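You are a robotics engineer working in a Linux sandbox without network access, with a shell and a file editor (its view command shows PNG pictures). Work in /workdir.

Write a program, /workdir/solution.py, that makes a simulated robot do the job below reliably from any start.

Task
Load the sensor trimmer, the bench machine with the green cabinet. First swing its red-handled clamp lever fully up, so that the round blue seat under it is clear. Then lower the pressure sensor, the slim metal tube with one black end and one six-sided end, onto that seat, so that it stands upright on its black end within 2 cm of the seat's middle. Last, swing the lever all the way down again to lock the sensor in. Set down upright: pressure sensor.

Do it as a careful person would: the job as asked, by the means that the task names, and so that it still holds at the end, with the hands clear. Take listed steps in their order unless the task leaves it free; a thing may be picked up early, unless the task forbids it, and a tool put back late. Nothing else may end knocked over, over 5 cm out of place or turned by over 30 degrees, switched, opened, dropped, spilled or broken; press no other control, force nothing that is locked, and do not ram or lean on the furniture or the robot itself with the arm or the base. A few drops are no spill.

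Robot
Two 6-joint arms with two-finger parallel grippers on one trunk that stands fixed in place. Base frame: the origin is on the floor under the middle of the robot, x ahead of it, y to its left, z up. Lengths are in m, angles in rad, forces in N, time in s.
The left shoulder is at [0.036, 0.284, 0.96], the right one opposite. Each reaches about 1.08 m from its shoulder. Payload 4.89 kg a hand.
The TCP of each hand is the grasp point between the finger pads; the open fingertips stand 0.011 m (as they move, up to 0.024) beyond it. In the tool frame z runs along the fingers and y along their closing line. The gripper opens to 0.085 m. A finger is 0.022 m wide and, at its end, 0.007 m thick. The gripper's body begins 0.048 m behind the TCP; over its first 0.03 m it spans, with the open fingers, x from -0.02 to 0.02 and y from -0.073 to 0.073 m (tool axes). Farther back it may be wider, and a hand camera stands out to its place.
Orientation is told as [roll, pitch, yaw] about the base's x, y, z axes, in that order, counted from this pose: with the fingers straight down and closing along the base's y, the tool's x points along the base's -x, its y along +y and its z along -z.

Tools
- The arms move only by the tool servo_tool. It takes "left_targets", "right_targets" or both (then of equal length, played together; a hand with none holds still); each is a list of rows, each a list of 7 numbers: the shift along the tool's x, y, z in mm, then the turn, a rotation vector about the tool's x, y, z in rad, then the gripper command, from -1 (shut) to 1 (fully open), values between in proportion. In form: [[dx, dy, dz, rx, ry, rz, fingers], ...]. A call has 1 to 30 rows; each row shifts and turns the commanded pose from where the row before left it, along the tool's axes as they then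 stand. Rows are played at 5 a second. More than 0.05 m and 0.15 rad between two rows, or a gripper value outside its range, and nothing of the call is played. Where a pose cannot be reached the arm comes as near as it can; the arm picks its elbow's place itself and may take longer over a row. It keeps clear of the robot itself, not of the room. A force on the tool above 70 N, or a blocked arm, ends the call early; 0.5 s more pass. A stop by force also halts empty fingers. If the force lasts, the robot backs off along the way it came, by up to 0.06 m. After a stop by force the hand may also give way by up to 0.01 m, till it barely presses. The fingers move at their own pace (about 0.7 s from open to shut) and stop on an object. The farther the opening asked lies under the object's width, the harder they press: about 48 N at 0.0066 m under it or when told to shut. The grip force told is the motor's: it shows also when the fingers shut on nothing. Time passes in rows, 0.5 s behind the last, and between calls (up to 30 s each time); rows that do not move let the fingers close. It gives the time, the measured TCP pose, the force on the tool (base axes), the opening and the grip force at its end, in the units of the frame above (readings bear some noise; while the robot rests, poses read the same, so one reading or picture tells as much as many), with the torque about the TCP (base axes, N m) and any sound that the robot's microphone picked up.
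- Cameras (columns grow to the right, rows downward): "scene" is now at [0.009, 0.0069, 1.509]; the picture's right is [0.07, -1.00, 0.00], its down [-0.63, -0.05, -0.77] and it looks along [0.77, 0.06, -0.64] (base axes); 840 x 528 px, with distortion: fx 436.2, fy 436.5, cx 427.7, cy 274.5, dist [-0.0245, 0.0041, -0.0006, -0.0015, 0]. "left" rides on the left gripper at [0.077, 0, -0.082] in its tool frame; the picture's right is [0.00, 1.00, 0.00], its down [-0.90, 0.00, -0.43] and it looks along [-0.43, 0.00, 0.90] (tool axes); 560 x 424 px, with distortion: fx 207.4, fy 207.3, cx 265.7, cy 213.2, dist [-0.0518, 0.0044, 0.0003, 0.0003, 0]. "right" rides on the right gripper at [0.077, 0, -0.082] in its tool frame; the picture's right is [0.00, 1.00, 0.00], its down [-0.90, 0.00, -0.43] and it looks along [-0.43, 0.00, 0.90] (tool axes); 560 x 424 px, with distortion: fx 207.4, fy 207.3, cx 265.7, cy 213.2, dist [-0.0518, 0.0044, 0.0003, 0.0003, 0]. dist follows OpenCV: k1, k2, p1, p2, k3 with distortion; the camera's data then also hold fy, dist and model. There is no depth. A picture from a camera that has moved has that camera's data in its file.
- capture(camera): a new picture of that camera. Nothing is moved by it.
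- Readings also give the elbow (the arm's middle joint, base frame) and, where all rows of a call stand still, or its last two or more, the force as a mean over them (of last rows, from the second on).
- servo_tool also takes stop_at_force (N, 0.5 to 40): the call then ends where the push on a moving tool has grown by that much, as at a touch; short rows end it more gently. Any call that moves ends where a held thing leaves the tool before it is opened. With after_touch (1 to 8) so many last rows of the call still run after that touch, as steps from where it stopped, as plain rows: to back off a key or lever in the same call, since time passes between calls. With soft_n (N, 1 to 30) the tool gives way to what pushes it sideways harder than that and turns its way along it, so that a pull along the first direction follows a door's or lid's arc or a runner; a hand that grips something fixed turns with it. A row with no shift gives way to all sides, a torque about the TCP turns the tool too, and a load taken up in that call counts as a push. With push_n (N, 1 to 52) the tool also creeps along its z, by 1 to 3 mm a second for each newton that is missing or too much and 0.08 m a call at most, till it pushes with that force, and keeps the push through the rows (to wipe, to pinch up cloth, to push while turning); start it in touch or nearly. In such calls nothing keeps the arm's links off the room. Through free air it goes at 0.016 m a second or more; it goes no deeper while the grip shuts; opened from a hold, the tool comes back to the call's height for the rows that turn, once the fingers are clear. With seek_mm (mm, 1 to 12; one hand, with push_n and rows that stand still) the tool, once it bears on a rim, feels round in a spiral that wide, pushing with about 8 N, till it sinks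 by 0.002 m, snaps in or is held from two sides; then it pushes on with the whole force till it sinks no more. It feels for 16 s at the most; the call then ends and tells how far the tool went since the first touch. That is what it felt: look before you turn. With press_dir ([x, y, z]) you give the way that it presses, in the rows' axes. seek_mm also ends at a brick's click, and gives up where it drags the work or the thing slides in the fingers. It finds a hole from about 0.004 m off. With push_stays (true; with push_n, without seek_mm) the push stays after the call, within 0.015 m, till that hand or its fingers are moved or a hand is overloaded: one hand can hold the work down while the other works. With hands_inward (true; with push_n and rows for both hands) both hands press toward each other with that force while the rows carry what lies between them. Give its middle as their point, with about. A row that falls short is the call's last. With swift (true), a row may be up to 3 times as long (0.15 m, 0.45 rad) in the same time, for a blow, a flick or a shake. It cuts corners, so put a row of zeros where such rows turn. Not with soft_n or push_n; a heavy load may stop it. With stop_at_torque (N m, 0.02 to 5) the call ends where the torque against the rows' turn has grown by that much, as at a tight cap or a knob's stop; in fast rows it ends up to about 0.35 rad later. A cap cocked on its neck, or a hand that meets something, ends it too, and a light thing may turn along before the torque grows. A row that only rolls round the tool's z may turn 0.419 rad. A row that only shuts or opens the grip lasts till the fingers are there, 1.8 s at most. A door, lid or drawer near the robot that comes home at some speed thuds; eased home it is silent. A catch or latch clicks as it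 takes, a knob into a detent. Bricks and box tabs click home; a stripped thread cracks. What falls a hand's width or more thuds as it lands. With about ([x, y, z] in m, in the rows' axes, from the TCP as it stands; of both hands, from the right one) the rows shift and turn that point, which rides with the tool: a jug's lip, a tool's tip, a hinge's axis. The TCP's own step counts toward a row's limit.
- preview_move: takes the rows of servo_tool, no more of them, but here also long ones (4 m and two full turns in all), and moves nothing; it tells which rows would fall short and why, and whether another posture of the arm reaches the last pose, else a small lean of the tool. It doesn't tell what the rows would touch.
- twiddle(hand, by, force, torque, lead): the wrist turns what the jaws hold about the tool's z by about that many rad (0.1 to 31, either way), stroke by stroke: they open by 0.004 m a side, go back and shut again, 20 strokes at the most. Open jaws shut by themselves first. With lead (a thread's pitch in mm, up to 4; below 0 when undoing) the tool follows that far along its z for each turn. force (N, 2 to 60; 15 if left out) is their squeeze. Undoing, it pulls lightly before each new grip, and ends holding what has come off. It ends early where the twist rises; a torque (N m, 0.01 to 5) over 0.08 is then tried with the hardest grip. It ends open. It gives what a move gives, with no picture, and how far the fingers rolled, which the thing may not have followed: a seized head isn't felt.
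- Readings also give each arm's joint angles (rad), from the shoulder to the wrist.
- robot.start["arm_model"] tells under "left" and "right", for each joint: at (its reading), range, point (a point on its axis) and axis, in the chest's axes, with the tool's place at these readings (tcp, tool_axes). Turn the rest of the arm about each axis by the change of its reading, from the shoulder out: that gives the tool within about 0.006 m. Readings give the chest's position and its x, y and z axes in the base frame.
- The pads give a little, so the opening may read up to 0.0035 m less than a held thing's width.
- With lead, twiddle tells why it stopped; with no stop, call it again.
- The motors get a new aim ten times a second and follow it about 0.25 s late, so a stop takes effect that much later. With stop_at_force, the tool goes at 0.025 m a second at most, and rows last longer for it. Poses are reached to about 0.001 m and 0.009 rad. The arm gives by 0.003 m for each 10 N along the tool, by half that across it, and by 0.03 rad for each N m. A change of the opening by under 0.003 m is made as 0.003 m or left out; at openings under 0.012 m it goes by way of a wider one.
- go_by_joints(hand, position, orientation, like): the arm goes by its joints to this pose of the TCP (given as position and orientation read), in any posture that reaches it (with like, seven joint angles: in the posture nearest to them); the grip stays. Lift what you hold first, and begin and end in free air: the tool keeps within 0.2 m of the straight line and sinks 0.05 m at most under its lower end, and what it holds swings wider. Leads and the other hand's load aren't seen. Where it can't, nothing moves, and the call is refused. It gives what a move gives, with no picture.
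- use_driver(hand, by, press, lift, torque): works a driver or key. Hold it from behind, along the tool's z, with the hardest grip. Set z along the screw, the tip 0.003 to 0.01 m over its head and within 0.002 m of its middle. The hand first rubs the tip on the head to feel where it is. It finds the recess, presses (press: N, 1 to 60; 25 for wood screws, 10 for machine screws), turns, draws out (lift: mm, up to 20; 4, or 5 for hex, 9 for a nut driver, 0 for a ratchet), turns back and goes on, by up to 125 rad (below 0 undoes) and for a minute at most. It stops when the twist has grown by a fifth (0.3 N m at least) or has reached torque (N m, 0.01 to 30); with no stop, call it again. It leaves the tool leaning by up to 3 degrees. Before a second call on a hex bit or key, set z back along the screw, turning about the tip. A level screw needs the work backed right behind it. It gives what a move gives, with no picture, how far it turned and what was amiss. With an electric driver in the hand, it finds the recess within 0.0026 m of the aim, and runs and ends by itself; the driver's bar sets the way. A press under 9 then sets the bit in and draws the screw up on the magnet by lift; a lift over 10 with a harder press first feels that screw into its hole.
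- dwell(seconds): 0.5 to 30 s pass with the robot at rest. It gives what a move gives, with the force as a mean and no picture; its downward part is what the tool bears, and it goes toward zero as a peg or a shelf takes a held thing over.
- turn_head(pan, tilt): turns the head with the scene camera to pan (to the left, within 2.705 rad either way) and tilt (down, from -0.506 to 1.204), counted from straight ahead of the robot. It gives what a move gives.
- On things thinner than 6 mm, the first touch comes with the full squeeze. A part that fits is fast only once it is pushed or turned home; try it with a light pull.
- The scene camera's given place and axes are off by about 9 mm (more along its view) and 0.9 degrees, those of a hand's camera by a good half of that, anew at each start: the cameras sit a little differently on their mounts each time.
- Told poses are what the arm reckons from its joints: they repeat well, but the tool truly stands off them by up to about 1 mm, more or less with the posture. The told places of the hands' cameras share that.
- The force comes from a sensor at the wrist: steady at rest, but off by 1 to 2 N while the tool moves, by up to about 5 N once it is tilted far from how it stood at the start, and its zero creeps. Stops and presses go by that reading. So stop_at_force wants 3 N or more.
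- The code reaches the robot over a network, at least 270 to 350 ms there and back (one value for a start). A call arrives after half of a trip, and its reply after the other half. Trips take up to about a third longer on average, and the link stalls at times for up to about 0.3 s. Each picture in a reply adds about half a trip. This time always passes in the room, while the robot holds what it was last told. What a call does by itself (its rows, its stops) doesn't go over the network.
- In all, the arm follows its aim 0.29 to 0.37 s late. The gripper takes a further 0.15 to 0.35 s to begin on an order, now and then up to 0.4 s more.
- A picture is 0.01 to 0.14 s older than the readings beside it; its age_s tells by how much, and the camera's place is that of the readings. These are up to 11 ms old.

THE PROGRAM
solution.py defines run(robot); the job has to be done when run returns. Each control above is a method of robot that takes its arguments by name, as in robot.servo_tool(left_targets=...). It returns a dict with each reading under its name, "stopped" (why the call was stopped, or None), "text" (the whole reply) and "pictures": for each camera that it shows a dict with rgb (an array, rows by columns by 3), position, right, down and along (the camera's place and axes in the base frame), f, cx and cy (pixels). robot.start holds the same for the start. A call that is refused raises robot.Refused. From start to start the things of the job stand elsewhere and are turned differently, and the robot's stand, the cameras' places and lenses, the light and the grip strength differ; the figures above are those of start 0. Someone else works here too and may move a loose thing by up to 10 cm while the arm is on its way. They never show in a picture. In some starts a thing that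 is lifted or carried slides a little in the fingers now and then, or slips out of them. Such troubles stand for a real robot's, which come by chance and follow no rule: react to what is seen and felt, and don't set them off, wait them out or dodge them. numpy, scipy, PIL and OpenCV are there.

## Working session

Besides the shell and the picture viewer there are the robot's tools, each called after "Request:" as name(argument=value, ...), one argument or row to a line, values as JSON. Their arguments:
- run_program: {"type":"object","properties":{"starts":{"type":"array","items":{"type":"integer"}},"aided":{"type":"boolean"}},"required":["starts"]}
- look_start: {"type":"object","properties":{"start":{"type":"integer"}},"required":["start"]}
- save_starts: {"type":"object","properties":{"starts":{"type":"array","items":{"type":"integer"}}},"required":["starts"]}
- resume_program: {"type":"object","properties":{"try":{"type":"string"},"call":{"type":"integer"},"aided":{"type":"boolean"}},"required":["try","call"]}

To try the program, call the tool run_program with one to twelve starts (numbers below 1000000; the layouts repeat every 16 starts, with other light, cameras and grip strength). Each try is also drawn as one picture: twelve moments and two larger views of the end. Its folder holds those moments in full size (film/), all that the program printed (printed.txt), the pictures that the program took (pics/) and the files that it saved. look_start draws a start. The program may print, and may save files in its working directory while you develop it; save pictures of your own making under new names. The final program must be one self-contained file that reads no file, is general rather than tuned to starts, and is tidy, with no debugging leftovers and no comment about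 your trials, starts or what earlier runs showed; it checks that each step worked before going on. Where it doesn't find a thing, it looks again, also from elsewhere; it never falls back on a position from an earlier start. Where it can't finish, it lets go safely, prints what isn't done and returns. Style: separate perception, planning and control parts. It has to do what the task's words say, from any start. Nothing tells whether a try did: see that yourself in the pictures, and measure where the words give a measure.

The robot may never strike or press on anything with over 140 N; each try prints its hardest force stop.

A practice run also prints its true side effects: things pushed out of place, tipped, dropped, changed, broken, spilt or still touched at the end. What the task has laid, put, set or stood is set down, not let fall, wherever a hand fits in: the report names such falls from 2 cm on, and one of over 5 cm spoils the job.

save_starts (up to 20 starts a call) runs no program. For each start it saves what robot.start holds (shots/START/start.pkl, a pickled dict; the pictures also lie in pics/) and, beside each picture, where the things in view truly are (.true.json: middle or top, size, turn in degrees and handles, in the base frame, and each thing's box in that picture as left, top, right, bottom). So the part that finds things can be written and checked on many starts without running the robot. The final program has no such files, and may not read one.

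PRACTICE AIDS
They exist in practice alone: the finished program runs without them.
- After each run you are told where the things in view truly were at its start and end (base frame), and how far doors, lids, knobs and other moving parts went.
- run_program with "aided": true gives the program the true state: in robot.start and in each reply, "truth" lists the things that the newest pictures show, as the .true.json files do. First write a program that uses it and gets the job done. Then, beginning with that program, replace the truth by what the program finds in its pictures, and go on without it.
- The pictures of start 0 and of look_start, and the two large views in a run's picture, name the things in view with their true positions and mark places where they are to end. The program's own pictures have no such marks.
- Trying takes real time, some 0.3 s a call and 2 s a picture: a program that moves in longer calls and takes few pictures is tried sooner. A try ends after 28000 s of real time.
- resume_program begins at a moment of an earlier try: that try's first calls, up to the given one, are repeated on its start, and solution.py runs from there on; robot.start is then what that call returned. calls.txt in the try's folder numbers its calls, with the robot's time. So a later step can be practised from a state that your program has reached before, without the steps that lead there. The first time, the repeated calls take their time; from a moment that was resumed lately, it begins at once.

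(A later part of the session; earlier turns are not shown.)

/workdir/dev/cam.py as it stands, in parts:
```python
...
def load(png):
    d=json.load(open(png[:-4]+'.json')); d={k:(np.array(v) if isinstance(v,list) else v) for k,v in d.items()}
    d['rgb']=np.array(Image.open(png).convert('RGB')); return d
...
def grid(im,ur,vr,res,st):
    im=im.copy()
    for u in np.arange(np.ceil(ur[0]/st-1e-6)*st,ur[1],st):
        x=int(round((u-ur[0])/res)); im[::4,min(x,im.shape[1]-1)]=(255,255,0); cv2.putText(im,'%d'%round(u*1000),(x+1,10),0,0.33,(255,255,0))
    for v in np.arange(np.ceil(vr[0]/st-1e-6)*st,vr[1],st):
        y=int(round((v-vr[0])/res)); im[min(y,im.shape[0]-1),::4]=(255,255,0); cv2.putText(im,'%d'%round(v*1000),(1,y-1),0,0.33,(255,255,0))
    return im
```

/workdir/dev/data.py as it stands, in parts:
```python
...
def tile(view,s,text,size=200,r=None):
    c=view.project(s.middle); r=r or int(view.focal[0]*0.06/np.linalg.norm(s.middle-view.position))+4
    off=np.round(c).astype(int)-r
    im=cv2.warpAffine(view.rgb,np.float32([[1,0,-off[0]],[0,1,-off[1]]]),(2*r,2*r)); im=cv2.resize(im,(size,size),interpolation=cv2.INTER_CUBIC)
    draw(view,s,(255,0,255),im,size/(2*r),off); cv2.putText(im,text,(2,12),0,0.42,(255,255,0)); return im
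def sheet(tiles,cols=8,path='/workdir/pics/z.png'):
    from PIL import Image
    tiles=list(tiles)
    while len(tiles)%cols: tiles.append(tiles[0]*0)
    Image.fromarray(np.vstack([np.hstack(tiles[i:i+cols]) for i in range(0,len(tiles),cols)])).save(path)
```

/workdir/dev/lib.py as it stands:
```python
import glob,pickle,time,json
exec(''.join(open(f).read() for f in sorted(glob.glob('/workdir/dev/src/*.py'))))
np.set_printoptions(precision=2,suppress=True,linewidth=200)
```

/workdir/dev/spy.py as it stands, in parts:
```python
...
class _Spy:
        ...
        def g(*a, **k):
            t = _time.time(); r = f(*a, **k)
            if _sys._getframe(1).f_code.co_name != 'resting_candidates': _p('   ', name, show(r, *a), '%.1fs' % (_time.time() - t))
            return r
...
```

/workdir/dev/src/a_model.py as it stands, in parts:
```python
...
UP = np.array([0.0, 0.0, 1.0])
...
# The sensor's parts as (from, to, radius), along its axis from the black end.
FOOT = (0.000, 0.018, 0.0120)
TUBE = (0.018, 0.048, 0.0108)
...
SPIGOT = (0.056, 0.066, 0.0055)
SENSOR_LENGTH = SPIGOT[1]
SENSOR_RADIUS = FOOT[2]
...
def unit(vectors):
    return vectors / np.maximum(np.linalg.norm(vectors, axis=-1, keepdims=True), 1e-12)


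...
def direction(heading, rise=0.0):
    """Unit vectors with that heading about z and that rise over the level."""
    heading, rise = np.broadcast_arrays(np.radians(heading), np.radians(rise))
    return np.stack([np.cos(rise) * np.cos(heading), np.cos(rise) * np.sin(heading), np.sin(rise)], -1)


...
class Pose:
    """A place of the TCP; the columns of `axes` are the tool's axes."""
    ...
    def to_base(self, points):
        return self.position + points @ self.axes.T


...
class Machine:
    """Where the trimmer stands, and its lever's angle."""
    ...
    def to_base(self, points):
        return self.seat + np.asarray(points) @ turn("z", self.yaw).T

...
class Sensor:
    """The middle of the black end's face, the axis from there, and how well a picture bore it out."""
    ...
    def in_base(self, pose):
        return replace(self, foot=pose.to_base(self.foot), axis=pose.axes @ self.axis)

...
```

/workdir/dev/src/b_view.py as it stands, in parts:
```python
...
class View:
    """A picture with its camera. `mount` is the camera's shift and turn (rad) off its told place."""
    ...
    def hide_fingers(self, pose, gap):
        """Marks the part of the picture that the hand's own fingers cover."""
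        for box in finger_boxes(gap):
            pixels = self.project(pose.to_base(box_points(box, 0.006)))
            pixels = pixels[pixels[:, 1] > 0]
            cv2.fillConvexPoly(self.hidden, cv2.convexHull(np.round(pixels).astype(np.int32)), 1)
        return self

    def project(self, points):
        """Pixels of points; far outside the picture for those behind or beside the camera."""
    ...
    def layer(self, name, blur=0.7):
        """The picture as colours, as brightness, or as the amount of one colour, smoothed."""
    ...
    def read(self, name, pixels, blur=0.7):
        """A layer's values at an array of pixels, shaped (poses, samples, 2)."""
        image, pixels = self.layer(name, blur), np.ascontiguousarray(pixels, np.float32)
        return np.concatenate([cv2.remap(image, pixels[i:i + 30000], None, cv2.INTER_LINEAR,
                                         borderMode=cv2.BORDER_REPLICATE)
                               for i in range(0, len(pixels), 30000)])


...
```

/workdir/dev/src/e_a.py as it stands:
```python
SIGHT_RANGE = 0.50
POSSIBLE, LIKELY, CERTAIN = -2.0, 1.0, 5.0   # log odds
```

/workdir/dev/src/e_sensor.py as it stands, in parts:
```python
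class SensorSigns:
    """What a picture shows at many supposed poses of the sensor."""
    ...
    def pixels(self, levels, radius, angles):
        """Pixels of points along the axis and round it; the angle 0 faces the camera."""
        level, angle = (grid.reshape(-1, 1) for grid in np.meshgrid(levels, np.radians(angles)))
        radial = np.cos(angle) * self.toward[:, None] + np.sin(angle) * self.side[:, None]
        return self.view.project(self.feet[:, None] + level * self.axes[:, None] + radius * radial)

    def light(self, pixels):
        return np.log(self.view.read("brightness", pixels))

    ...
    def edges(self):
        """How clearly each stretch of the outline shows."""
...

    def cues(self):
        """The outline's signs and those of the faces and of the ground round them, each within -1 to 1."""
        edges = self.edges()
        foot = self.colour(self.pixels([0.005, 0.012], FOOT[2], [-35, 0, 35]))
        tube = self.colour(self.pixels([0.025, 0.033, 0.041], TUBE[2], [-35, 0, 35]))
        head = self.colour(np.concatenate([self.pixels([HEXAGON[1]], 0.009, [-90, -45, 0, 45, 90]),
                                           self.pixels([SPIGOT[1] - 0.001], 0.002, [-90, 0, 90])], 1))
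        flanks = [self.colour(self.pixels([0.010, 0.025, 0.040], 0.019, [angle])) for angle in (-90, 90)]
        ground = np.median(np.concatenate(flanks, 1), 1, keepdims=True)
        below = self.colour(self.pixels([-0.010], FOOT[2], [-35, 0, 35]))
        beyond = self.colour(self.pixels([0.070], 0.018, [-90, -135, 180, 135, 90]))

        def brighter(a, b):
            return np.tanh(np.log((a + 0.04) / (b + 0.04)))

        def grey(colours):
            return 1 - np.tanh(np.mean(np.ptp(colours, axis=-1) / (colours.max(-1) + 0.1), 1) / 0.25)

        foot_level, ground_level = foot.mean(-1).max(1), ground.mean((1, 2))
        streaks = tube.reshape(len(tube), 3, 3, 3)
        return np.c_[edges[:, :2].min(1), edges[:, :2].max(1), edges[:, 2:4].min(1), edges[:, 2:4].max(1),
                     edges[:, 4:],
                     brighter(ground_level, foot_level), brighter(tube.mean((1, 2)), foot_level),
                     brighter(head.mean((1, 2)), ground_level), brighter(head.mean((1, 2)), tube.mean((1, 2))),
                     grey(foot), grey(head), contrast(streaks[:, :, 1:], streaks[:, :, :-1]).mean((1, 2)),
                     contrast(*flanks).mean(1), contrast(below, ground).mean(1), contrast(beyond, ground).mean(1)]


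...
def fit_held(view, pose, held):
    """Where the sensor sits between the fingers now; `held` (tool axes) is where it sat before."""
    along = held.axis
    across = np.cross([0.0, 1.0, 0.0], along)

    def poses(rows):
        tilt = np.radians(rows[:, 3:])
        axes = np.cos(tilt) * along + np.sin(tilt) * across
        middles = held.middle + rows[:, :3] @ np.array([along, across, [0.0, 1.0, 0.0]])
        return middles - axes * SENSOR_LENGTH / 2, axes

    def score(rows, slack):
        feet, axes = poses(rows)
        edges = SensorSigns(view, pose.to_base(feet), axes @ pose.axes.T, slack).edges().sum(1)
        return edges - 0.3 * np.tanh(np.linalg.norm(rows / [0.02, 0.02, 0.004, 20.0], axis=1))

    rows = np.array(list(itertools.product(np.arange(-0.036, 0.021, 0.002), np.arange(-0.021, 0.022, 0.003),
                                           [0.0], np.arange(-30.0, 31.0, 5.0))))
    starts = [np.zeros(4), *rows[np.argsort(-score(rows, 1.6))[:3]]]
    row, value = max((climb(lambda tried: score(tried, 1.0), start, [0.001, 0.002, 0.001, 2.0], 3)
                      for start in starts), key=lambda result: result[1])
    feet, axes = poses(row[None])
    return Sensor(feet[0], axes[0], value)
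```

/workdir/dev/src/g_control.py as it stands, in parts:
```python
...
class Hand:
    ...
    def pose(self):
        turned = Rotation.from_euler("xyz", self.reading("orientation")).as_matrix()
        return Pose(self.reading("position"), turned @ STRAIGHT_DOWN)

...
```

```bash
cd /workdir; cat > dev/lg.sh <<'E'
#!/bin/sh
# the sensor part of a log
awk '/lever_angle/{n++; if(n==1){next}} n==1' /workdir/runs/$1/log.txt | grep -v ' capture \| swing' | sed "s/array//g; s/'//g; s/| L [0-9.]* /|/; s/carry\/carry_to/c/; s/  */ /g" | cut -c1-170
E
chmod +x dev/lg.sh; for s in 14 6; do echo == $s; dev/lg.sh 009_start$s | head -48; done
```

```text
== 14
34 82s find_sensor/go 9 [ 597.7 -111.9 978.4] F [0.9 0.6 0.7] gap 85.2 |S [-200. -129. 3.] 0
 find_sensor (up, score 7.6, err, ([ 1.1, 0.9, -0.3])) 0.4s
36 85s take/go 4 [ 583.4 -111.8 938. ] F [0.5 0.1 1. ] gap 60.4 |S [-200. -129. 3.] 0
 fit_resting (up, score 7.9, err, ([ 2.3, 0.4, -0.3])) 0.1s
38 89s take/feel 11 [ 613.8 -111.9 896.6] F [-0.1 1. 0.8] gap 60.4 |S [-200. -129. 3.] 0
 fit_resting (up, score 7.7, err, ([ 2.1, 0.9, -0.3])) 0.1s
40 93s take/feel 10 [ 641.9 -111.4 856.3] F [0.3 0.2 1.1] gap 60.4 |S [-200. -129. 3.] 0
 fit_resting (up, score 4.7, err, ([ 2.3, 0.4, -0.3])) 0.1s
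42 95s take/set_gap 1 [ 641.9 -111.4 856.4] F [0.4 0.3 1.1] gap 24.0 |S [-200. -128. 3.] 0
43 97s feel 5 [ 641. -111.7 876.3] F [ 0.6 0.4 -1.3] gap 24.0 |S [-201. -128. 23.] 0
 fit_held (score 4.98, grip at 36.2, lean 32.9, tilt 2.0, err, ([2.4, 0.3, 0.1])) 0.4s
45 100s c/feel 5 [ 624.5 -111.2 876. ] F [ 1.9 -0.1 -0.3] gap 24.0 |S [-217. -128. 23.] 2
 fit_held (score 5.61, grip at 35.7, lean 32.9, tilt 0.2, err, ([2.3, 0.5, 0.3])) 0.4s
47 105s c/feel 12 [624.5 -63.1 876. ] F [ 0.7 -0.5 1.5] gap 24.0 |S [-216. -78. 23.] 2
 fit_held (score 6.14, grip at 35.1, lean 35.4, tilt 2.5, err, ([-1.3, 1.6, 1. ])) 0.2s
49 110s c/feel 17 [676.3 -35.8 897.3] F [-0.3 -0.2 -0.9] gap 24.0 |S [-166. -53. 42.] 0
 fit_held (score 6.83, grip at 37.1, lean 35.4, tilt 0.2, err, ([0.7, 0.9, 1.2])) 0.4s
51 114s c/feel 12 [722.8 -9.1 898.6] F [ 0.3 1.2 -0.3] gap 24.0 |S [-119. -26. 43.] 0
 fit_held (score 6.59, grip at 38.1, lean 34.4, tilt 0.8, err, ([2.2, 0.6, 0.5])) 0.3s
53 119s c/feel 12 [770.2 17.7 899.3] F [-0.1 0. -0.6] gap 24.0 |S [-72. 1. 44.] 1
 fit_held (score 6.80, grip at 36.2, lean 35.4, tilt 1.2, err, ([-0.5, 0.7, 2.2])) 0.3s
55 124s c/feel 17 [843.2 18.1 906.4] F [ 1.6 -0.3 -0.6] gap 24.0 |S [ 1. 1. 51.] 0
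 fit_held (score 5.98, grip at 24.4, lean 24.4, tilt 10.9, err, ([-20.4, 1. , 9.8])) 0.4s
57 127s c/feel 6 [859.2 17.6 896. ] F [ 0.1 0.4 -0.3] gap 24.0 |S [17. 1. 41.] 5
58 129s set_down/feel 10 [859. 17.9 892.9] F [ 0.5 -0.1 1.6] gap 24.0 ): the force on the tool changed by as much as |S [17. 1. 38.] 5
 fit_held (score 4.99, grip at 26.7, lean 28.4, tilt 1.4, err, ([-23.5, 0.8, 10.6])) 0.4s
60 132s set_down/feel 9 [858.9 17.7 892.9] F [0.3 0.2 1.9] gap 24.0 ): the force on the tool changed by as much as |S [17. 1. 38.] 5
 fit_held (score 5.07, grip at 26.9, lean 28.9, tilt 1.0, err, ([-23.7, 0.3, 10.5])) 0.5s
62 134s set_down/feel 9 [858.9 17.7 892.9] F [0. 0.2 1.5] gap 24.0 ): the force on the tool changed by as much as |S [17. 1. 38.] 5
 fit_held (score 5.06, grip at 26.9, lean 28.9, tilt 1.0, err, ([-23.7, 0.3, 10.5])) 0.2s
64 136s set_down/set_gap 1 [858.9 17.7 892.9] F [ 0.2 -0.2 0.8] gap 52.4 |S [-18. -7. 12.] 90
65 139s set_down/go 6 [820. 17.5 961.7] F [1.3 1.3 0.1] gap 52.4 |S [-19. -7. 12.] 90
66 141s find_sensor/go 4 [ 793.1 17.7 1023.8] F [ 0.4 0.3 -0.6] gap 85.2 |S [-19. -7. 12.] 90
 find_sensor (lying -3, score 1.3, err, ([-7. , -0.8, -0.3])) 2.2s
68 147s take/go 7 [814.1 8.3 976.8] F [-1.1 -0.2 0.8] gap 44.4 |S [-19. -7. 12.] 90
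 fit_resting (lying 10, score -0.3, err, ([-6.6, 0.1, -0.3])) 0.1s
70 151s take/feel 11 [815.3 9.8 944.6] F [-1. -0.2 2.6] gap 44.4 d): the force on the tool changed by as much as |S [-19. -7. 12.] 90
71 152s let_go/set_gap 1 [815. 8.9 944.8] F [-2.4 -0.3 3.6] gap 44.4 |S [-19. -7. 12.] 90
72 157s let_go/feel 17 [ 814.7 8.7 1023.6] F [-0.6 -0.2 0.6] gap 44.4 |S [-19. -7. 12.] 90
73 160s let_go/set_gap 1 [ 814.5 8.7 1023.4] F [-0.2 0. 0.8] gap 85.2 |S [-19. -7. 12.] 90
74 161s let_go/feel 16 [ 812.9 8.3 1033. ] F [ 0.1 -0.5 0.1] gap 85.2 |S [-19. -7. 12.] 90
== 6
35 87s find_sensor/go 9 [ 573.6 -284.3 976.9] F [-0.5 -0.6 0.7] gap 85.0 |S [-276. -248. 3.] 0
 find_sensor (up, score 7.3, err, ([ 1.3, -1.7, -1.3])) 0.6s
37 91s take/go 6 [ 561.1 -303.4 936.9] F [-0.3 -0.9 0.1] gap 60.1 |S [-276. -248. 3.] 0
 fit_resting (up, score 8.2, err, ([ 1.8, -0.4, -1.3])) 0.2s
39 95s take/feel 11 [ 588.6 -292.3 895.7] F [-0.6 -1.2 0.3] gap 60.1 |S [-276. -248. 3.] 0
 fit_resting (up, score 7.0, err, ([ 1.6, -0.7, -1.3])) 0.0s
41 98s take/feel 10 [ 615.7 -282.4 855.2] F [-0.4 -1.1 0. ] gap 60.1 |S [-276. -248. 3.] 0
 fit_resting (up, score 3.0, err, ([ 2.6, -0.2, -1.3])) 0.1s
43 101s take/set_gap 1 [ 615.5 -282.3 855. ] F [-0.8 -1.1 -0.1] gap 24.5 |S [-276. -249. 3.] 0
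44 103s feel 5 [ 616.1 -283.4 874.6] F [-0.3 -1.2 -1. ] gap 24.1 |S [-276. -250. 14.] 0
 fit_held (score 6.53, grip at 44.6, lean 37.7, tilt 2.9, err, ([ 2.6, -0.6, -1. ])) 0.3s
46 108s c/feel 15 [ 636.7 -225.3 883.3] F [-0.4 -1.4 -0.9] gap 24.1 |S [-255. -193. 23.] 0
 fit_held (score 6.78, grip at 44.6, lean 37.7, tilt 2.7, err, ([ 2.6, 0.9, -1.3])) 0.2s
48 112s c/feel 13 [ 655. -170.6 883.6] F [-0.6 -1.3 -0.9] gap 24.1 |S [-237. -137. 23.] 3
 fit_held (score 5.89, grip at 46.7, lean 39.2, tilt 1.8, err, ([ 7.2, 1. , -3.2])) 0.3s
50 117s c/feel 13 [ 670.5 -114.6 885. ] F [-0.9 -1.4 -0.5] gap 24.1 |S [-221. -81. 25.] 4
 fit_held (score 5.98, grip at 46.4, lean 39.2, tilt 0.2, err, ([ 8. , -0.5, -3.4])) 0.4s
52 122s c/feel 16 [718.1 -87. 908. ] F [-1.4 -1.2 -0.3] gap 24.1 |S [-173. -54. 47.] 4
 fit_held (score 6.77, grip at 45.4, lean 40.2, tilt 1.2, err, ([ 4.6, -1.7, -1.4])) 0.5s
54 127s c/feel 13 [769.1 -59.7 906.4] F [-1.4 -1.3 -0.6] gap 24.1 |S [-122. -26. 46.] 5
 fit_held (score 6.67, grip at 45.9, lean 39.7, tilt 0.4, err, ([ 7.3, -1.2, -2.5])) 0.4s
56 131s c/feel 12 [815.5 -33.3 906.8] F [-1.2 -0.9 -0.6] gap 24.1 |S [-76. 0. 46.] 5
 fit_held (score 6.49, grip at 45.7, lean 42.2, tilt 2.8, err, ([ 5.6, -0.8, -2.1])) 0.4s
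58 137s c/feel 17 [887. -33.2 914.3] F [-1.3 -1.2 -0.4] gap 24.1 |S [-4. 1. 54.] 7
 fit_held (score 5.27, grip at 46.5, lean 37.2, tilt 5.1, err, ([ 7.7, -1.2, -2.7])) 0.5s
60 139s c/feel 2 [885.9 -34.2 914.5] F [-1. -0.9 -0.5] gap 24.1 |S [-6. 0. 54.] 2
61 142s set_down/feel 10 [885.7 -34.2 893.8] F [-1. -0.9 0.9] gap 24.1 d): the force on the tool changed by as much as |S [-6. 0. 33.] 2
62 144s set_down/set_gap 1 [885.7 -34. 893.7] F [-1.1 -1.2 0.1] gap 52.6 |S [-5. 0. 33.] 0
63 146s set_down/go 6 [837.4 -33.5 957.6] F [-0.5 -0.9 -0.4] gap 52.6 |S [-5. 0. 33.] 0
64 148s find_sensor/go 4 [ 849.7 -34. 1005.3] F [-1. -0.8 -0.3] gap 85.3 |S [-5. 0. 33.] 0
 find_sensor (up, score 8.2, err, ([ 1.8, -0.9, -1.3])) 0.4s
91 202s look_at_lever/go 8 [ 747.8 -128.6 1078.5] F [-0.3 -1. -0.4] gap 85.3 |S [-5. 0. 33.] 0
```

```bash
cd /workdir/dev; cat >> data.py <<'E'
def recs(pattern='../runs/*/rec.pkl'):
    for f in sorted(glob.glob(pattern)):
        R=pickle.load(open(f,'rb'))
        for d in R['D']:
            if d['N'] is None: continue
            d['name']=f.split('/')[-2].replace('start','')+':%d'%d['n']; d['m']=Machine(R['seat'],R['yaw']); d['pose']=Pose(*d['tool']); d['held']='look_at_hold' in d['tag']; d['mount']=R['mount']
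            d['view']=View(d['pic'],R['mount'])
            if not d['held']: d['view'].hide_fingers(d['pose'],d['gap'])
            yield d
E
cat > t_b.py <<'E'
exec(open('lib.py').read()); exec(open('data.py').read())
T=[]
for d in recs('../runs/009_start14/rec.pkl'):
    if d['n'] in(44,54,56,59,67,69):
        c=np.array(d['sensor']['centre']); ax=UP if d['sensor']['tilt']<45 else direction(0.)
        T.append(tile(d['view'],Sensor(c-0.033*ax,ax),d['name'],400)[::-1,::-1])
sheet(T,3)
E
python3 t_b.py
```

```text
(no output)
```

View /workdir/pics/z.png

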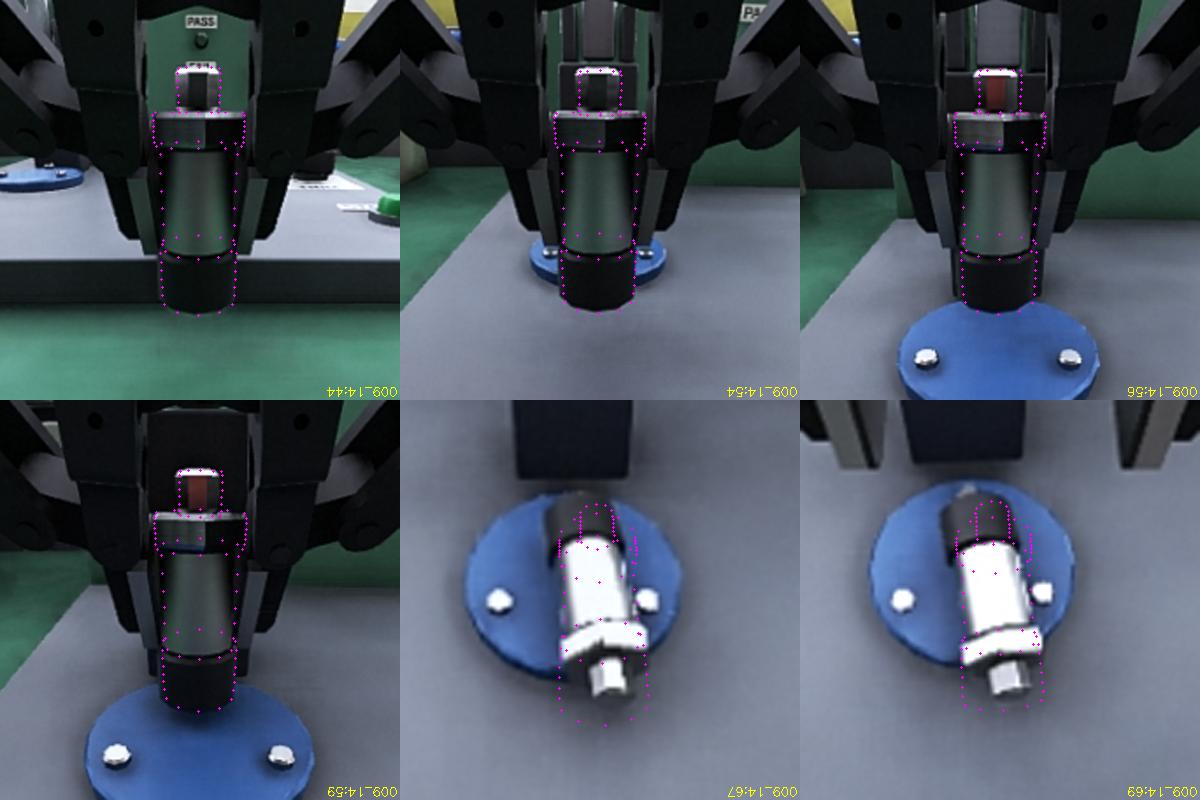

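```bash
cd /workdir/dev
cat > t_b.py <<'E'
exec(open('lib.py').read()); exec(open('data.py').read())
H=[d for d in recs() if d['held'] and d['sensor']['tilt']<=1 and d['gap']>0.02]
print(len(H))
acc=0
for d in H:
    v=d['view']; c=np.array(d['sensor']['centre']); side=unit(np.cross(UP,v.position-c)); tw=np.cross(side,UP)
    U,V=np.meshgrid(np.arange(-.02,.02,.0001),np.arange(-.075,.012,.0001))
    ims=[]
    for off in (0*U,np.sqrt(np.maximum(0.0108**2-U**2,0))):
        P=c-0.033*UP+U[...,None]*side-V[...,None]*UP+off[...,None]*tw; ims.append(np.log(cv2.remap(v.layer('brightness',0.3),v.project(P).astype(np.float32),None,cv2.INTER_CUBIC).clip(0.02)))
    acc=acc+np.array(ims)/len(H)
from cam import grid
T=[grid(np.dstack([np.clip((a+2.8)/2.6*255,0,255).astype(np.uint8)]*3),(-.02,.02),(-.075,.012),.0001,.01) for a in acc]
sheet(T,2)
a=acc[0]
for lv in (0.006,0.012,0.035,0.045,0.054,0.062):
    row=a[int((0.075-lv)*1e4)]; g=np.abs(np.gradient(cv2.GaussianBlur(row[None],(0,0),2)[0])); pk=[i for i in range(1,399) if g[i]>g[i-1] and g[i]>=g[i+1] and g[i]>0.006]; print(lv,[(round(i/10-20,1),round(float(g[i])*100,1)) for i in pk])
col=acc[1][:,170:230].mean(1); g=np.gradient(cv2.GaussianBlur(col[None],(0,0),2)[0]); A=np.abs(g); print([(round(75-i/10,1),round(float(g[i])*100,1)) for i in range(1,869) if A[i]>A[i-1] and A[i]>=A[i+1] and A[i]>0.008])
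E
python3 t_b.py
```

```text
25
0.006 [(-15.6, 1.1), (-13.1, 4.9), (-11.2, 2.1), (11.3, 5.1), (13.4, 1.2)]
0.012 [(-16.6, 0.9), (-15.6, 1.1), (-13.1, 5.6), (-11.2, 2.2), (-3.8, 0.6), (11.3, 4.8), (13.4, 1.8)]
0.035 [(-19.6, 1.6), (-14.7, 4.1), (-12.0, 4.3), (-10.7, 3.8), (-8.5, 3.2), (8.4, 3.9), (9.7, 3.2), (11.1, 1.6), (12.7, 2.7), (14.2, 2.8), (18.8, 3.8)]
0.045 [(-19.6, 0.6), (-18.1, 0.9), (-17.0, 2.5), (-16.0, 1.1), (-14.1, 1.4), (-13.2, 1.0), (-12.0, 3.5), (-10.3, 1.7), (-7.7, 3.4), (6.3, 3.7), (6.7, 3.7), (9.6, 3.9), (11.0, 1.8), (12.0, 1.2), (13.0, 0.8), (13.8, 2.1), (14.6, 1.0), (15.4, 3.0), (17.4, 1.2), (18.7, 1.4)]
0.054 [(-18.0, 2.6), (-15.1, 1.5), (-13.9, 2.9), (-12.4, 1.0), (-11.4, 0.7), (-10.0, 0.9), (-9.0, 1.0), (-7.6, 3.7), (-6.0, 1.8), (1.5, 0.8), (7.7, 3.1), (9.1, 2.5), (11.7, 3.0), (15.0, 1.0), (15.5, 1.0), (16.7, 2.7)]
0.062 [(-19.2, 2.9), (-16.8, 1.7), (-16.0, 0.7), (-14.5, 5.1), (-6.9, 3.0), (-4.2, 1.7), (-2.9, 2.1), (1.7, 3.0), (4.8, 2.4), (12.1, 2.5), (13.1, 3.9), (14.6, 1.6), (15.6, 3.0), (18.2, 2.8)]
[(66.7, 4.0), (65.8, 6.8), (64.3, -9.1), (59.3, -1.5), (56.4, 6.5), (54.7, -5.2), (49.4, -2.4), (47.9, -1.9), (46.9, 5.8), (20.4, -3.9), (18.9, -5.8), (0.0, 6.3)]
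```

View /workdir/pics/z.png

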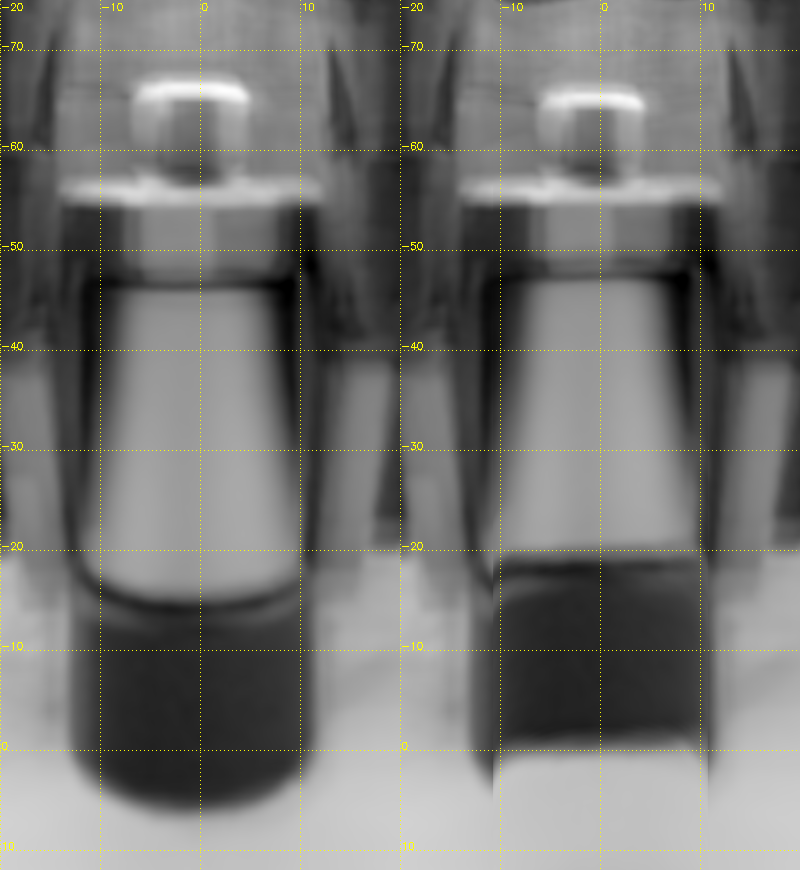

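```bash
cd /workdir/dev; python3 - <<'E'
s=open('src/a_model.py').read()
old=s[s.index('FOOT = ('):s.index('SENSOR_LENGTH =')]
s=s.replace(old,'''FOOT = (0.0010, 0.0190, 0.0120)
TUBE = (0.0190, 0.0470, 0.0108)
HEXAGON = (0.0470, 0.0555, 0.0123)
SPIGOT = (0.0555, 0.0660, 0.0057)
''')
open('src/a_model.py','w').write(s)
s=open('src/e_sensor.py').read()
s=s.replace('''    def cues(self):''','''    def bands(self):
        """How clearly the bands across an upright sensor show from near: two bright tops and a seam."""
        def lighter(a, b):
            return np.mean(np.tanh((self.light(a) - self.light(b)) / 0.7), 1)

        cap = self.pixels([SPIGOT[1]], 0.004, [-90, 0, 90])
        return np.stack([lighter(cap, self.pixels([SPIGOT[1] + 0.002], SPIGOT[2], [-135, 180, 135])),
                         lighter(cap, self.pixels([SPIGOT[1] - 0.003], SPIGOT[2], [-40, 0, 40])),
                         lighter(self.pixels([HEXAGON[1]], 0.0095, [-75, -50, 50, 75]),
                                 self.pixels([HEXAGON[1] - 0.003], HEXAGON[2], [-55, -35, 35, 55])),
                         lighter(self.pixels([TUBE[1] - 0.003], TUBE[2], [-25, 0, 25]),
                                 self.pixels([TUBE[1]], HEXAGON[2], [-25, 0, 25]))], -1)

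    def cues(self):''')
old=s[s.index('    def score(rows, slack):'):s.index('    rows = np.array(list(itertools.product(np.arange(-0.036')]
s=s.replace(old,'''    def score(rows, slack):
        feet, axes = poses(rows)
        signs = SensorSigns(view, pose.to_base(feet), axes @ pose.axes.T, slack)
        return np.c_[signs.edges(), signs.bands()] @ HELD_WEIGHTS

''')
open('src/e_sensor.py','w').write(s)
open('src/e_a.py','a').write('HELD_WEIGHTS = np.array([0.7, 0.7, 0.0, 0.0, 1.0, 1.0, 0.0, 1.0, 1.0, 1.0, 1.0, 1.0])\n')
E
cat > t_held.py <<'E'
exec(open('lib.py').read()); exec(open('data.py').read())
H=[d for d in recs() if d['held'] and d['gap']>0.006]
ref=pickle.load(open('ref2.pkl','rb'))
for f in ref:
    for i,d in enumerate([d for d in pickle.load(open(f,'rb')) if d['tag']=='held']):
        d['view']=View(d['pic'],ref[f]); d['pose']=Pose(*d['tool']); d['name']=f[17:19]+'h%d'%i
        if d['gap']>0.006 and abs(d['pose'].lean-35)<3: H.append(d)
E=[];T=[]
for d in H:
    ax=np.array([-np.sin(np.radians(35)),0,-np.cos(np.radians(35))]); g=Sensor(-0.036*ax,ax)
    r=fit_held(d['view'],d['pose'],g); b=r.in_base(d['pose']); e=(b.middle-d['sensor']['centre'])*1000
    E.append([*e,b.tilt-d['sensor']['tilt'],r.score])
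    if np.linalg.norm(e)>4 or abs(E[-1][3])>4 or d['sensor']['tilt']>8: print(d['name'],e,'tilt %.1f vs %d'%(b.tilt,d['sensor']['tilt']),'%.2f'%r.score); T.append(tile(d['view'],b,d['name']))
    d['view']._layers.clear()
E=np.array(E); print(len(E),np.median(E,0),E.std(0),E[:,4].min())
if T: sheet(T[:24])
E
python3 t_held.py; for s in 3 15; do echo == $s; ./lg.sh 009_start$s | grep -v 'fit_resting\|take/' | awk '/^[0-9]/{$4="";$5="";$6=""}1' | cut -c1-150 | head -42; done
```

```text
009_3:48 [ 2.48  1.25 -0.14] tilt 1.9 vs 6 6.02
12h4 [ 0.67 -0.53 -0.4 ] tilt 4.1 vs 0 7.69
13h0 [1.62 0.07 0.31] tilt 4.4 vs 0 7.72
14h2 [ 0.62  2.28 -1.45] tilt 14.5 vs 11 7.07
15h0 [-0.83 -1.52 -1.55] tilt 4.5 vs 0 6.10
20h1 [0.79 0.92 0.11] tilt 4.4 vs 0 7.72
9/h2 [ 2.19  0.72 -0.45] tilt 4.4 vs 0 7.71
96 [0.72 0.23 0.05 2.71 7.49] [0.8  0.89 0.79 1.91 0.57] 5.3937389880418785
== 3
34 80s find_sensor/go    -162.6 978.4] F [ 0. 0.1 -0.8] gap 84.8 |S [-279. -228. 3.] 0
 find_sensor (up, score 7.2, err, ([ 2.8, 0.6, -0.2])) 0.3s
43 95s feel    -162.8 876. ] F [-0.2 0.4 -2.1] gap 25.6 |S [-279. -230. 10.] 1
 fit_held (score 6.76, grip at 49.7, lean 42.6, tilt 7.6, err, ([ 6.6, 3.5, -1.4])) 0.5s
45 101s c/feel    890.2] F [-0.8 1.7 -0.2] gap 23.6 |S [-248. -166. 4.] 5
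 fit_held (score 5.89, grip at 67.6, lean 40.1, tilt 1.2, err, ([0.4, 1.5, 1.7])) 0.4s
47 105s c/feel    908.1] F [-0.2 0.2 -2.2] gap 23.6 |S [-249. -166. 22.] 6
 fit_held (score 6.06, grip at 68.5, lean 38.6, tilt 1.8, err, ([3.2, 1. , 0.4])) 0.4s
49 108s c/feel    908.9] F [ 0.1 -0.5 -1.9] gap 23.6 |S [-252. -166. 23.] 5
50 110s set_down/feel    889.8] F [ 0.1 -0.5 -0.7] gap 23.6 : the force on the tool changed by as much as w |S [-252. -166. 4.] 5
51 112s set_down/set_gap    889.8] F [-0.3 -0.3 -1.3] gap 52.4 |S [-249. -167. 3.] 0
52 114s set_down/go    952.2] F [-0.1 -0.3 -1.1] gap 52.4 |S [-249. -167. 3.] 0
53 116s find_sensor/go    980.1] F [ 0.4 0. -1.4] gap 85.2 |S [-249. -167. 3.] 0
 find_sensor (up, score 7.9, err, ([ 3. , 0.1, -0.2])) 0.4s
62 130s feel    -102. 875.8] F [ 0.2 -0.2 -2.2] gap 24.0 |S [-250. -168. 23.] 0
 fit_held (score 6.59, grip at 33.7, lean 33.8, tilt 1.0, err, ([1.2, 1.3, 2.1])) 0.5s
64 134s c/feel    873.5] F [ 0. -0.2 -2.3] gap 24.0 |S [-232. -124. 21.] 1
 fit_held (score 6.64, grip at 33.9, lean 34.3, tilt 0.5, err, ([1.5, 1.1, 1.6])) 0.5s
66 138s c/feel    874.2] F [-0.3 -0.4 -2.3] gap 24.0 |S [-219. -81. 22.] 1
 fit_held (score 6.49, grip at 34.2, lean 34.3, tilt 0.5, err, ([1.9, 1.2, 2. ])) 0.3s
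68 144s c/feel    896.2] F [-0.5 -0.4 -1.1] gap 0.0 ): the held thing left the tool; the commanded |S [-245. -65. -17.] 90
69 146s let_go/feel    936. ] F [-0.4 -0.2 -1.8] gap 0.0 |S [-244. -64. -18.] 90
70 148s let_go/set_gap    935.9] F [-0.5 -0.2 -1.7] gap 44.8 |S [-244. -64. -18.] 90
71 152s let_go/feel    11.2 1002.5] F [ 0. 0.1 -1.7] gap 44.8 |S [-244. -64. -18.] 90
72 155s find_sensor/go    13. 1020.6] F [-0.1 0. -1.3] gap 84.8 |S [-244. -64. -18.] 90
 find_sensor (lying -176, score 3.9, err, ([-0.3, -0.7, -0.2])) 1.6s
74 158s find_sensor/go    957.8] F [ 0. -0.1 -0.9] gap 84.8 |S [-244. -64. -18.] 90
 find_sensor (lying -2, score 2.1, err, ([-6.4, 0. , -0.2])) 1.4s
80 170s let_go/set_gap    897.5] F [0.4 0. 0.3] gap 44.0 |S [-244. -64. -18.] 90
81 174s let_go/feel    977.6] F [ 0.2 -0.2 -0.3] gap 44.0 |S [-244. -64. -18.] 90
82 177s find_sensor/go    957.4] F [ 0.2 0.1 -0.9] gap 85.2 |S [-244. -64. -18.] 90
 find_sensor (lying -2, score 3.4, err, ([-4.9, -0.3, -0.2])) 1.1s
91 199s feel    904.5] F [-0.1 -0.2 -0.7] gap 24.0 |S [-160. -73. 39.] 90
92 202s feel    904.6] F [-0.1 -0.4 -0.7] gap 24.0 |S [-103. -84. 39.] 90
93 206s set_down/feel    869.4] F [-0.6 0.5 0.9] gap 24.0 ): the force on the tool changed by as much as |S [-103. -85. 4.] 90
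94 208s set_down/set_gap    869.4] F [-0.4 0.2 0.1] gap 51.6 |S [-103. -85. 4.] 90
95 210s set_down/go    949.1] F [ 0.2 -0.2 -0.7] gap 51.6 |S [-103. -85. 4.] 90
96 215s find_sensor/go    978.8] F [ 0. -0.7 -1.2] gap 85.2 |S [-103. -85. 4.] 90
 find_sensor (lying -58, score 5.8, err, ([ 1.9, 1.1, -0.2])) 1.5s
105 240s feel    904.7] F [-0.3 -0.1 -0.6] gap 24.0 |S [-101. -88. 39.] 90
106 243s feel    904.5] F [ 0.3 -0.2 -0.8] gap 24.0 |S [-99. -90. 39.] 90
107 246s set_down/feel    870. ] F [ 0.4 -0.4 0.1] gap 24.0 ): the force on the tool changed by as much as |S [-99. -90. 4.] 90
== 15
34 81s find_sensor/go    978.2] F [-1.2 1.7 1.2] gap 84.8 |S [-186. 1. 3.] 0
 find_sensor (up, score 3.1, err, ([-0.8, -1.9, -0.8])) 1.5s
43 97s feel    875.5] F [-0.6 1.4 -0.2] gap 24.4 |S [-183. -1. 21.] 0
 fit_held (score 5.72, grip at 36.7, lean 28.1, tilt 6.9, err, ([ 1. , -0.8, 1.4])) 0.5s
45 102s c/feel    898.9] F [-0.1 1.9 0.2] gap 24.0 |S [-219. 1. 10.] 2
 fit_held (score 5.97, grip at 73.0, lean 31.1, tilt 3.0, err, ([ 2.2, -0.8, -1.3])) 0.3s
47 104s c/feel    912.9] F [-0.3 1.3 0.9] gap 0.0 : the held thing left the tool; the commanded p |S [-220. 0. 3.] 0
48 107s let_go/feel    953.2] F [-0.8 2. 0.3] gap 0.0 |S [-220. 0. 3.] 0
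49 109s let_go/set_gap    953. ] F [-0.7 2. 0.2] gap 45.6 |S [-220. 0. 3.] 0
50 114s let_go/feel    67. 1021.1] F [-0.2 1.6 0.4] gap 45.6 |S [-220. 0. 3.] 0
51 116s find_sensor/go    997.9] F [-0.8 1.6 0.4] gap 85.2 |S [-220. 0. 3.] 0
 find_sensor (up, score 6.3, err, ([ 0.7, -0.7, -0.8])) 0.4s
60 131s feel    874.5] F [-0.7 1.7 -0.5] gap 24.0 |S [-223. -1. 23.] 0
 fit_held (score 6.01, grip at 35.5, lean 32.6, tilt 2.5, err, ([ 4.2, -1.3, -0.9])) 0.4s
62 133s c/feel    874. ] F [-1. 1.8 -0.4] gap 24.0 |S [-219. -1. 23.] 3
 fit_held (score 5.96, grip at 35.5, lean 33.1, tilt 0.5, err, ([ 3.8, -1. , -1.5])) 0.4s
64 139s c/feel    895.9] F [-1.2 1.6 0.3] gap 24.0 |S [-146. -1. 45.] 2
 fit_held (score 6.46, grip at 33.6, lean 36.1, tilt 3.1, err, ([ 0.4, -0.7, 0.4])) 0.4s
66 144s c/feel    893.7] F [-0.7 1.7 -0.1] gap 24.0 |S [-70. -1. 42.] 1
 fit_held (score 6.12, grip at 33.0, lean 34.1, tilt 1.8, err, ([ 0.1, -0.5, 0.6])) 0.4s
68 149s c/feel    901.3] F [-1.1 2. -0.2] gap 24.0 |S [ 1. -1. 50.] 1
 fit_held (score 5.73, grip at 32.7, lean 34.1, tilt 0.3, err, ([-0.5, -0.5, 1.6])) 0.3s
70 152s c/feel    901.5] F [-1. 1.9 0.2] gap 24.0 |S [ 1. -1. 50.] 1
71 154s set_down/feel    884.3] F [0. 1.3 1.3] gap 24.0 : the force on the tool changed by as much as w |S [ 0. 0. 33.] 1
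72 156s set_down/set_gap    884.3] F [-1. 1.6 0.7] gap 52.4 |S [-1. 0. 33.] 0
73 158s set_down/go    950. ] F [-0.4 2. 0.1] gap 52.4 |S [-1. 0. 33.] 0
74 160s find_sensor/go    65. 1009.7] F [-0.6 1.5 0. ] gap 85.2 |S [-1. 0. 33.] 0
 find_sensor (up, score 9.3, err, ([ 2.2, -1.4, -0.8])) 0.4s
98 210s look_at_lever/go    158.9 1078.5] F [-0.7 1.2 0.3] gap 85.2 |S [-1. 0. 33.] 0
```

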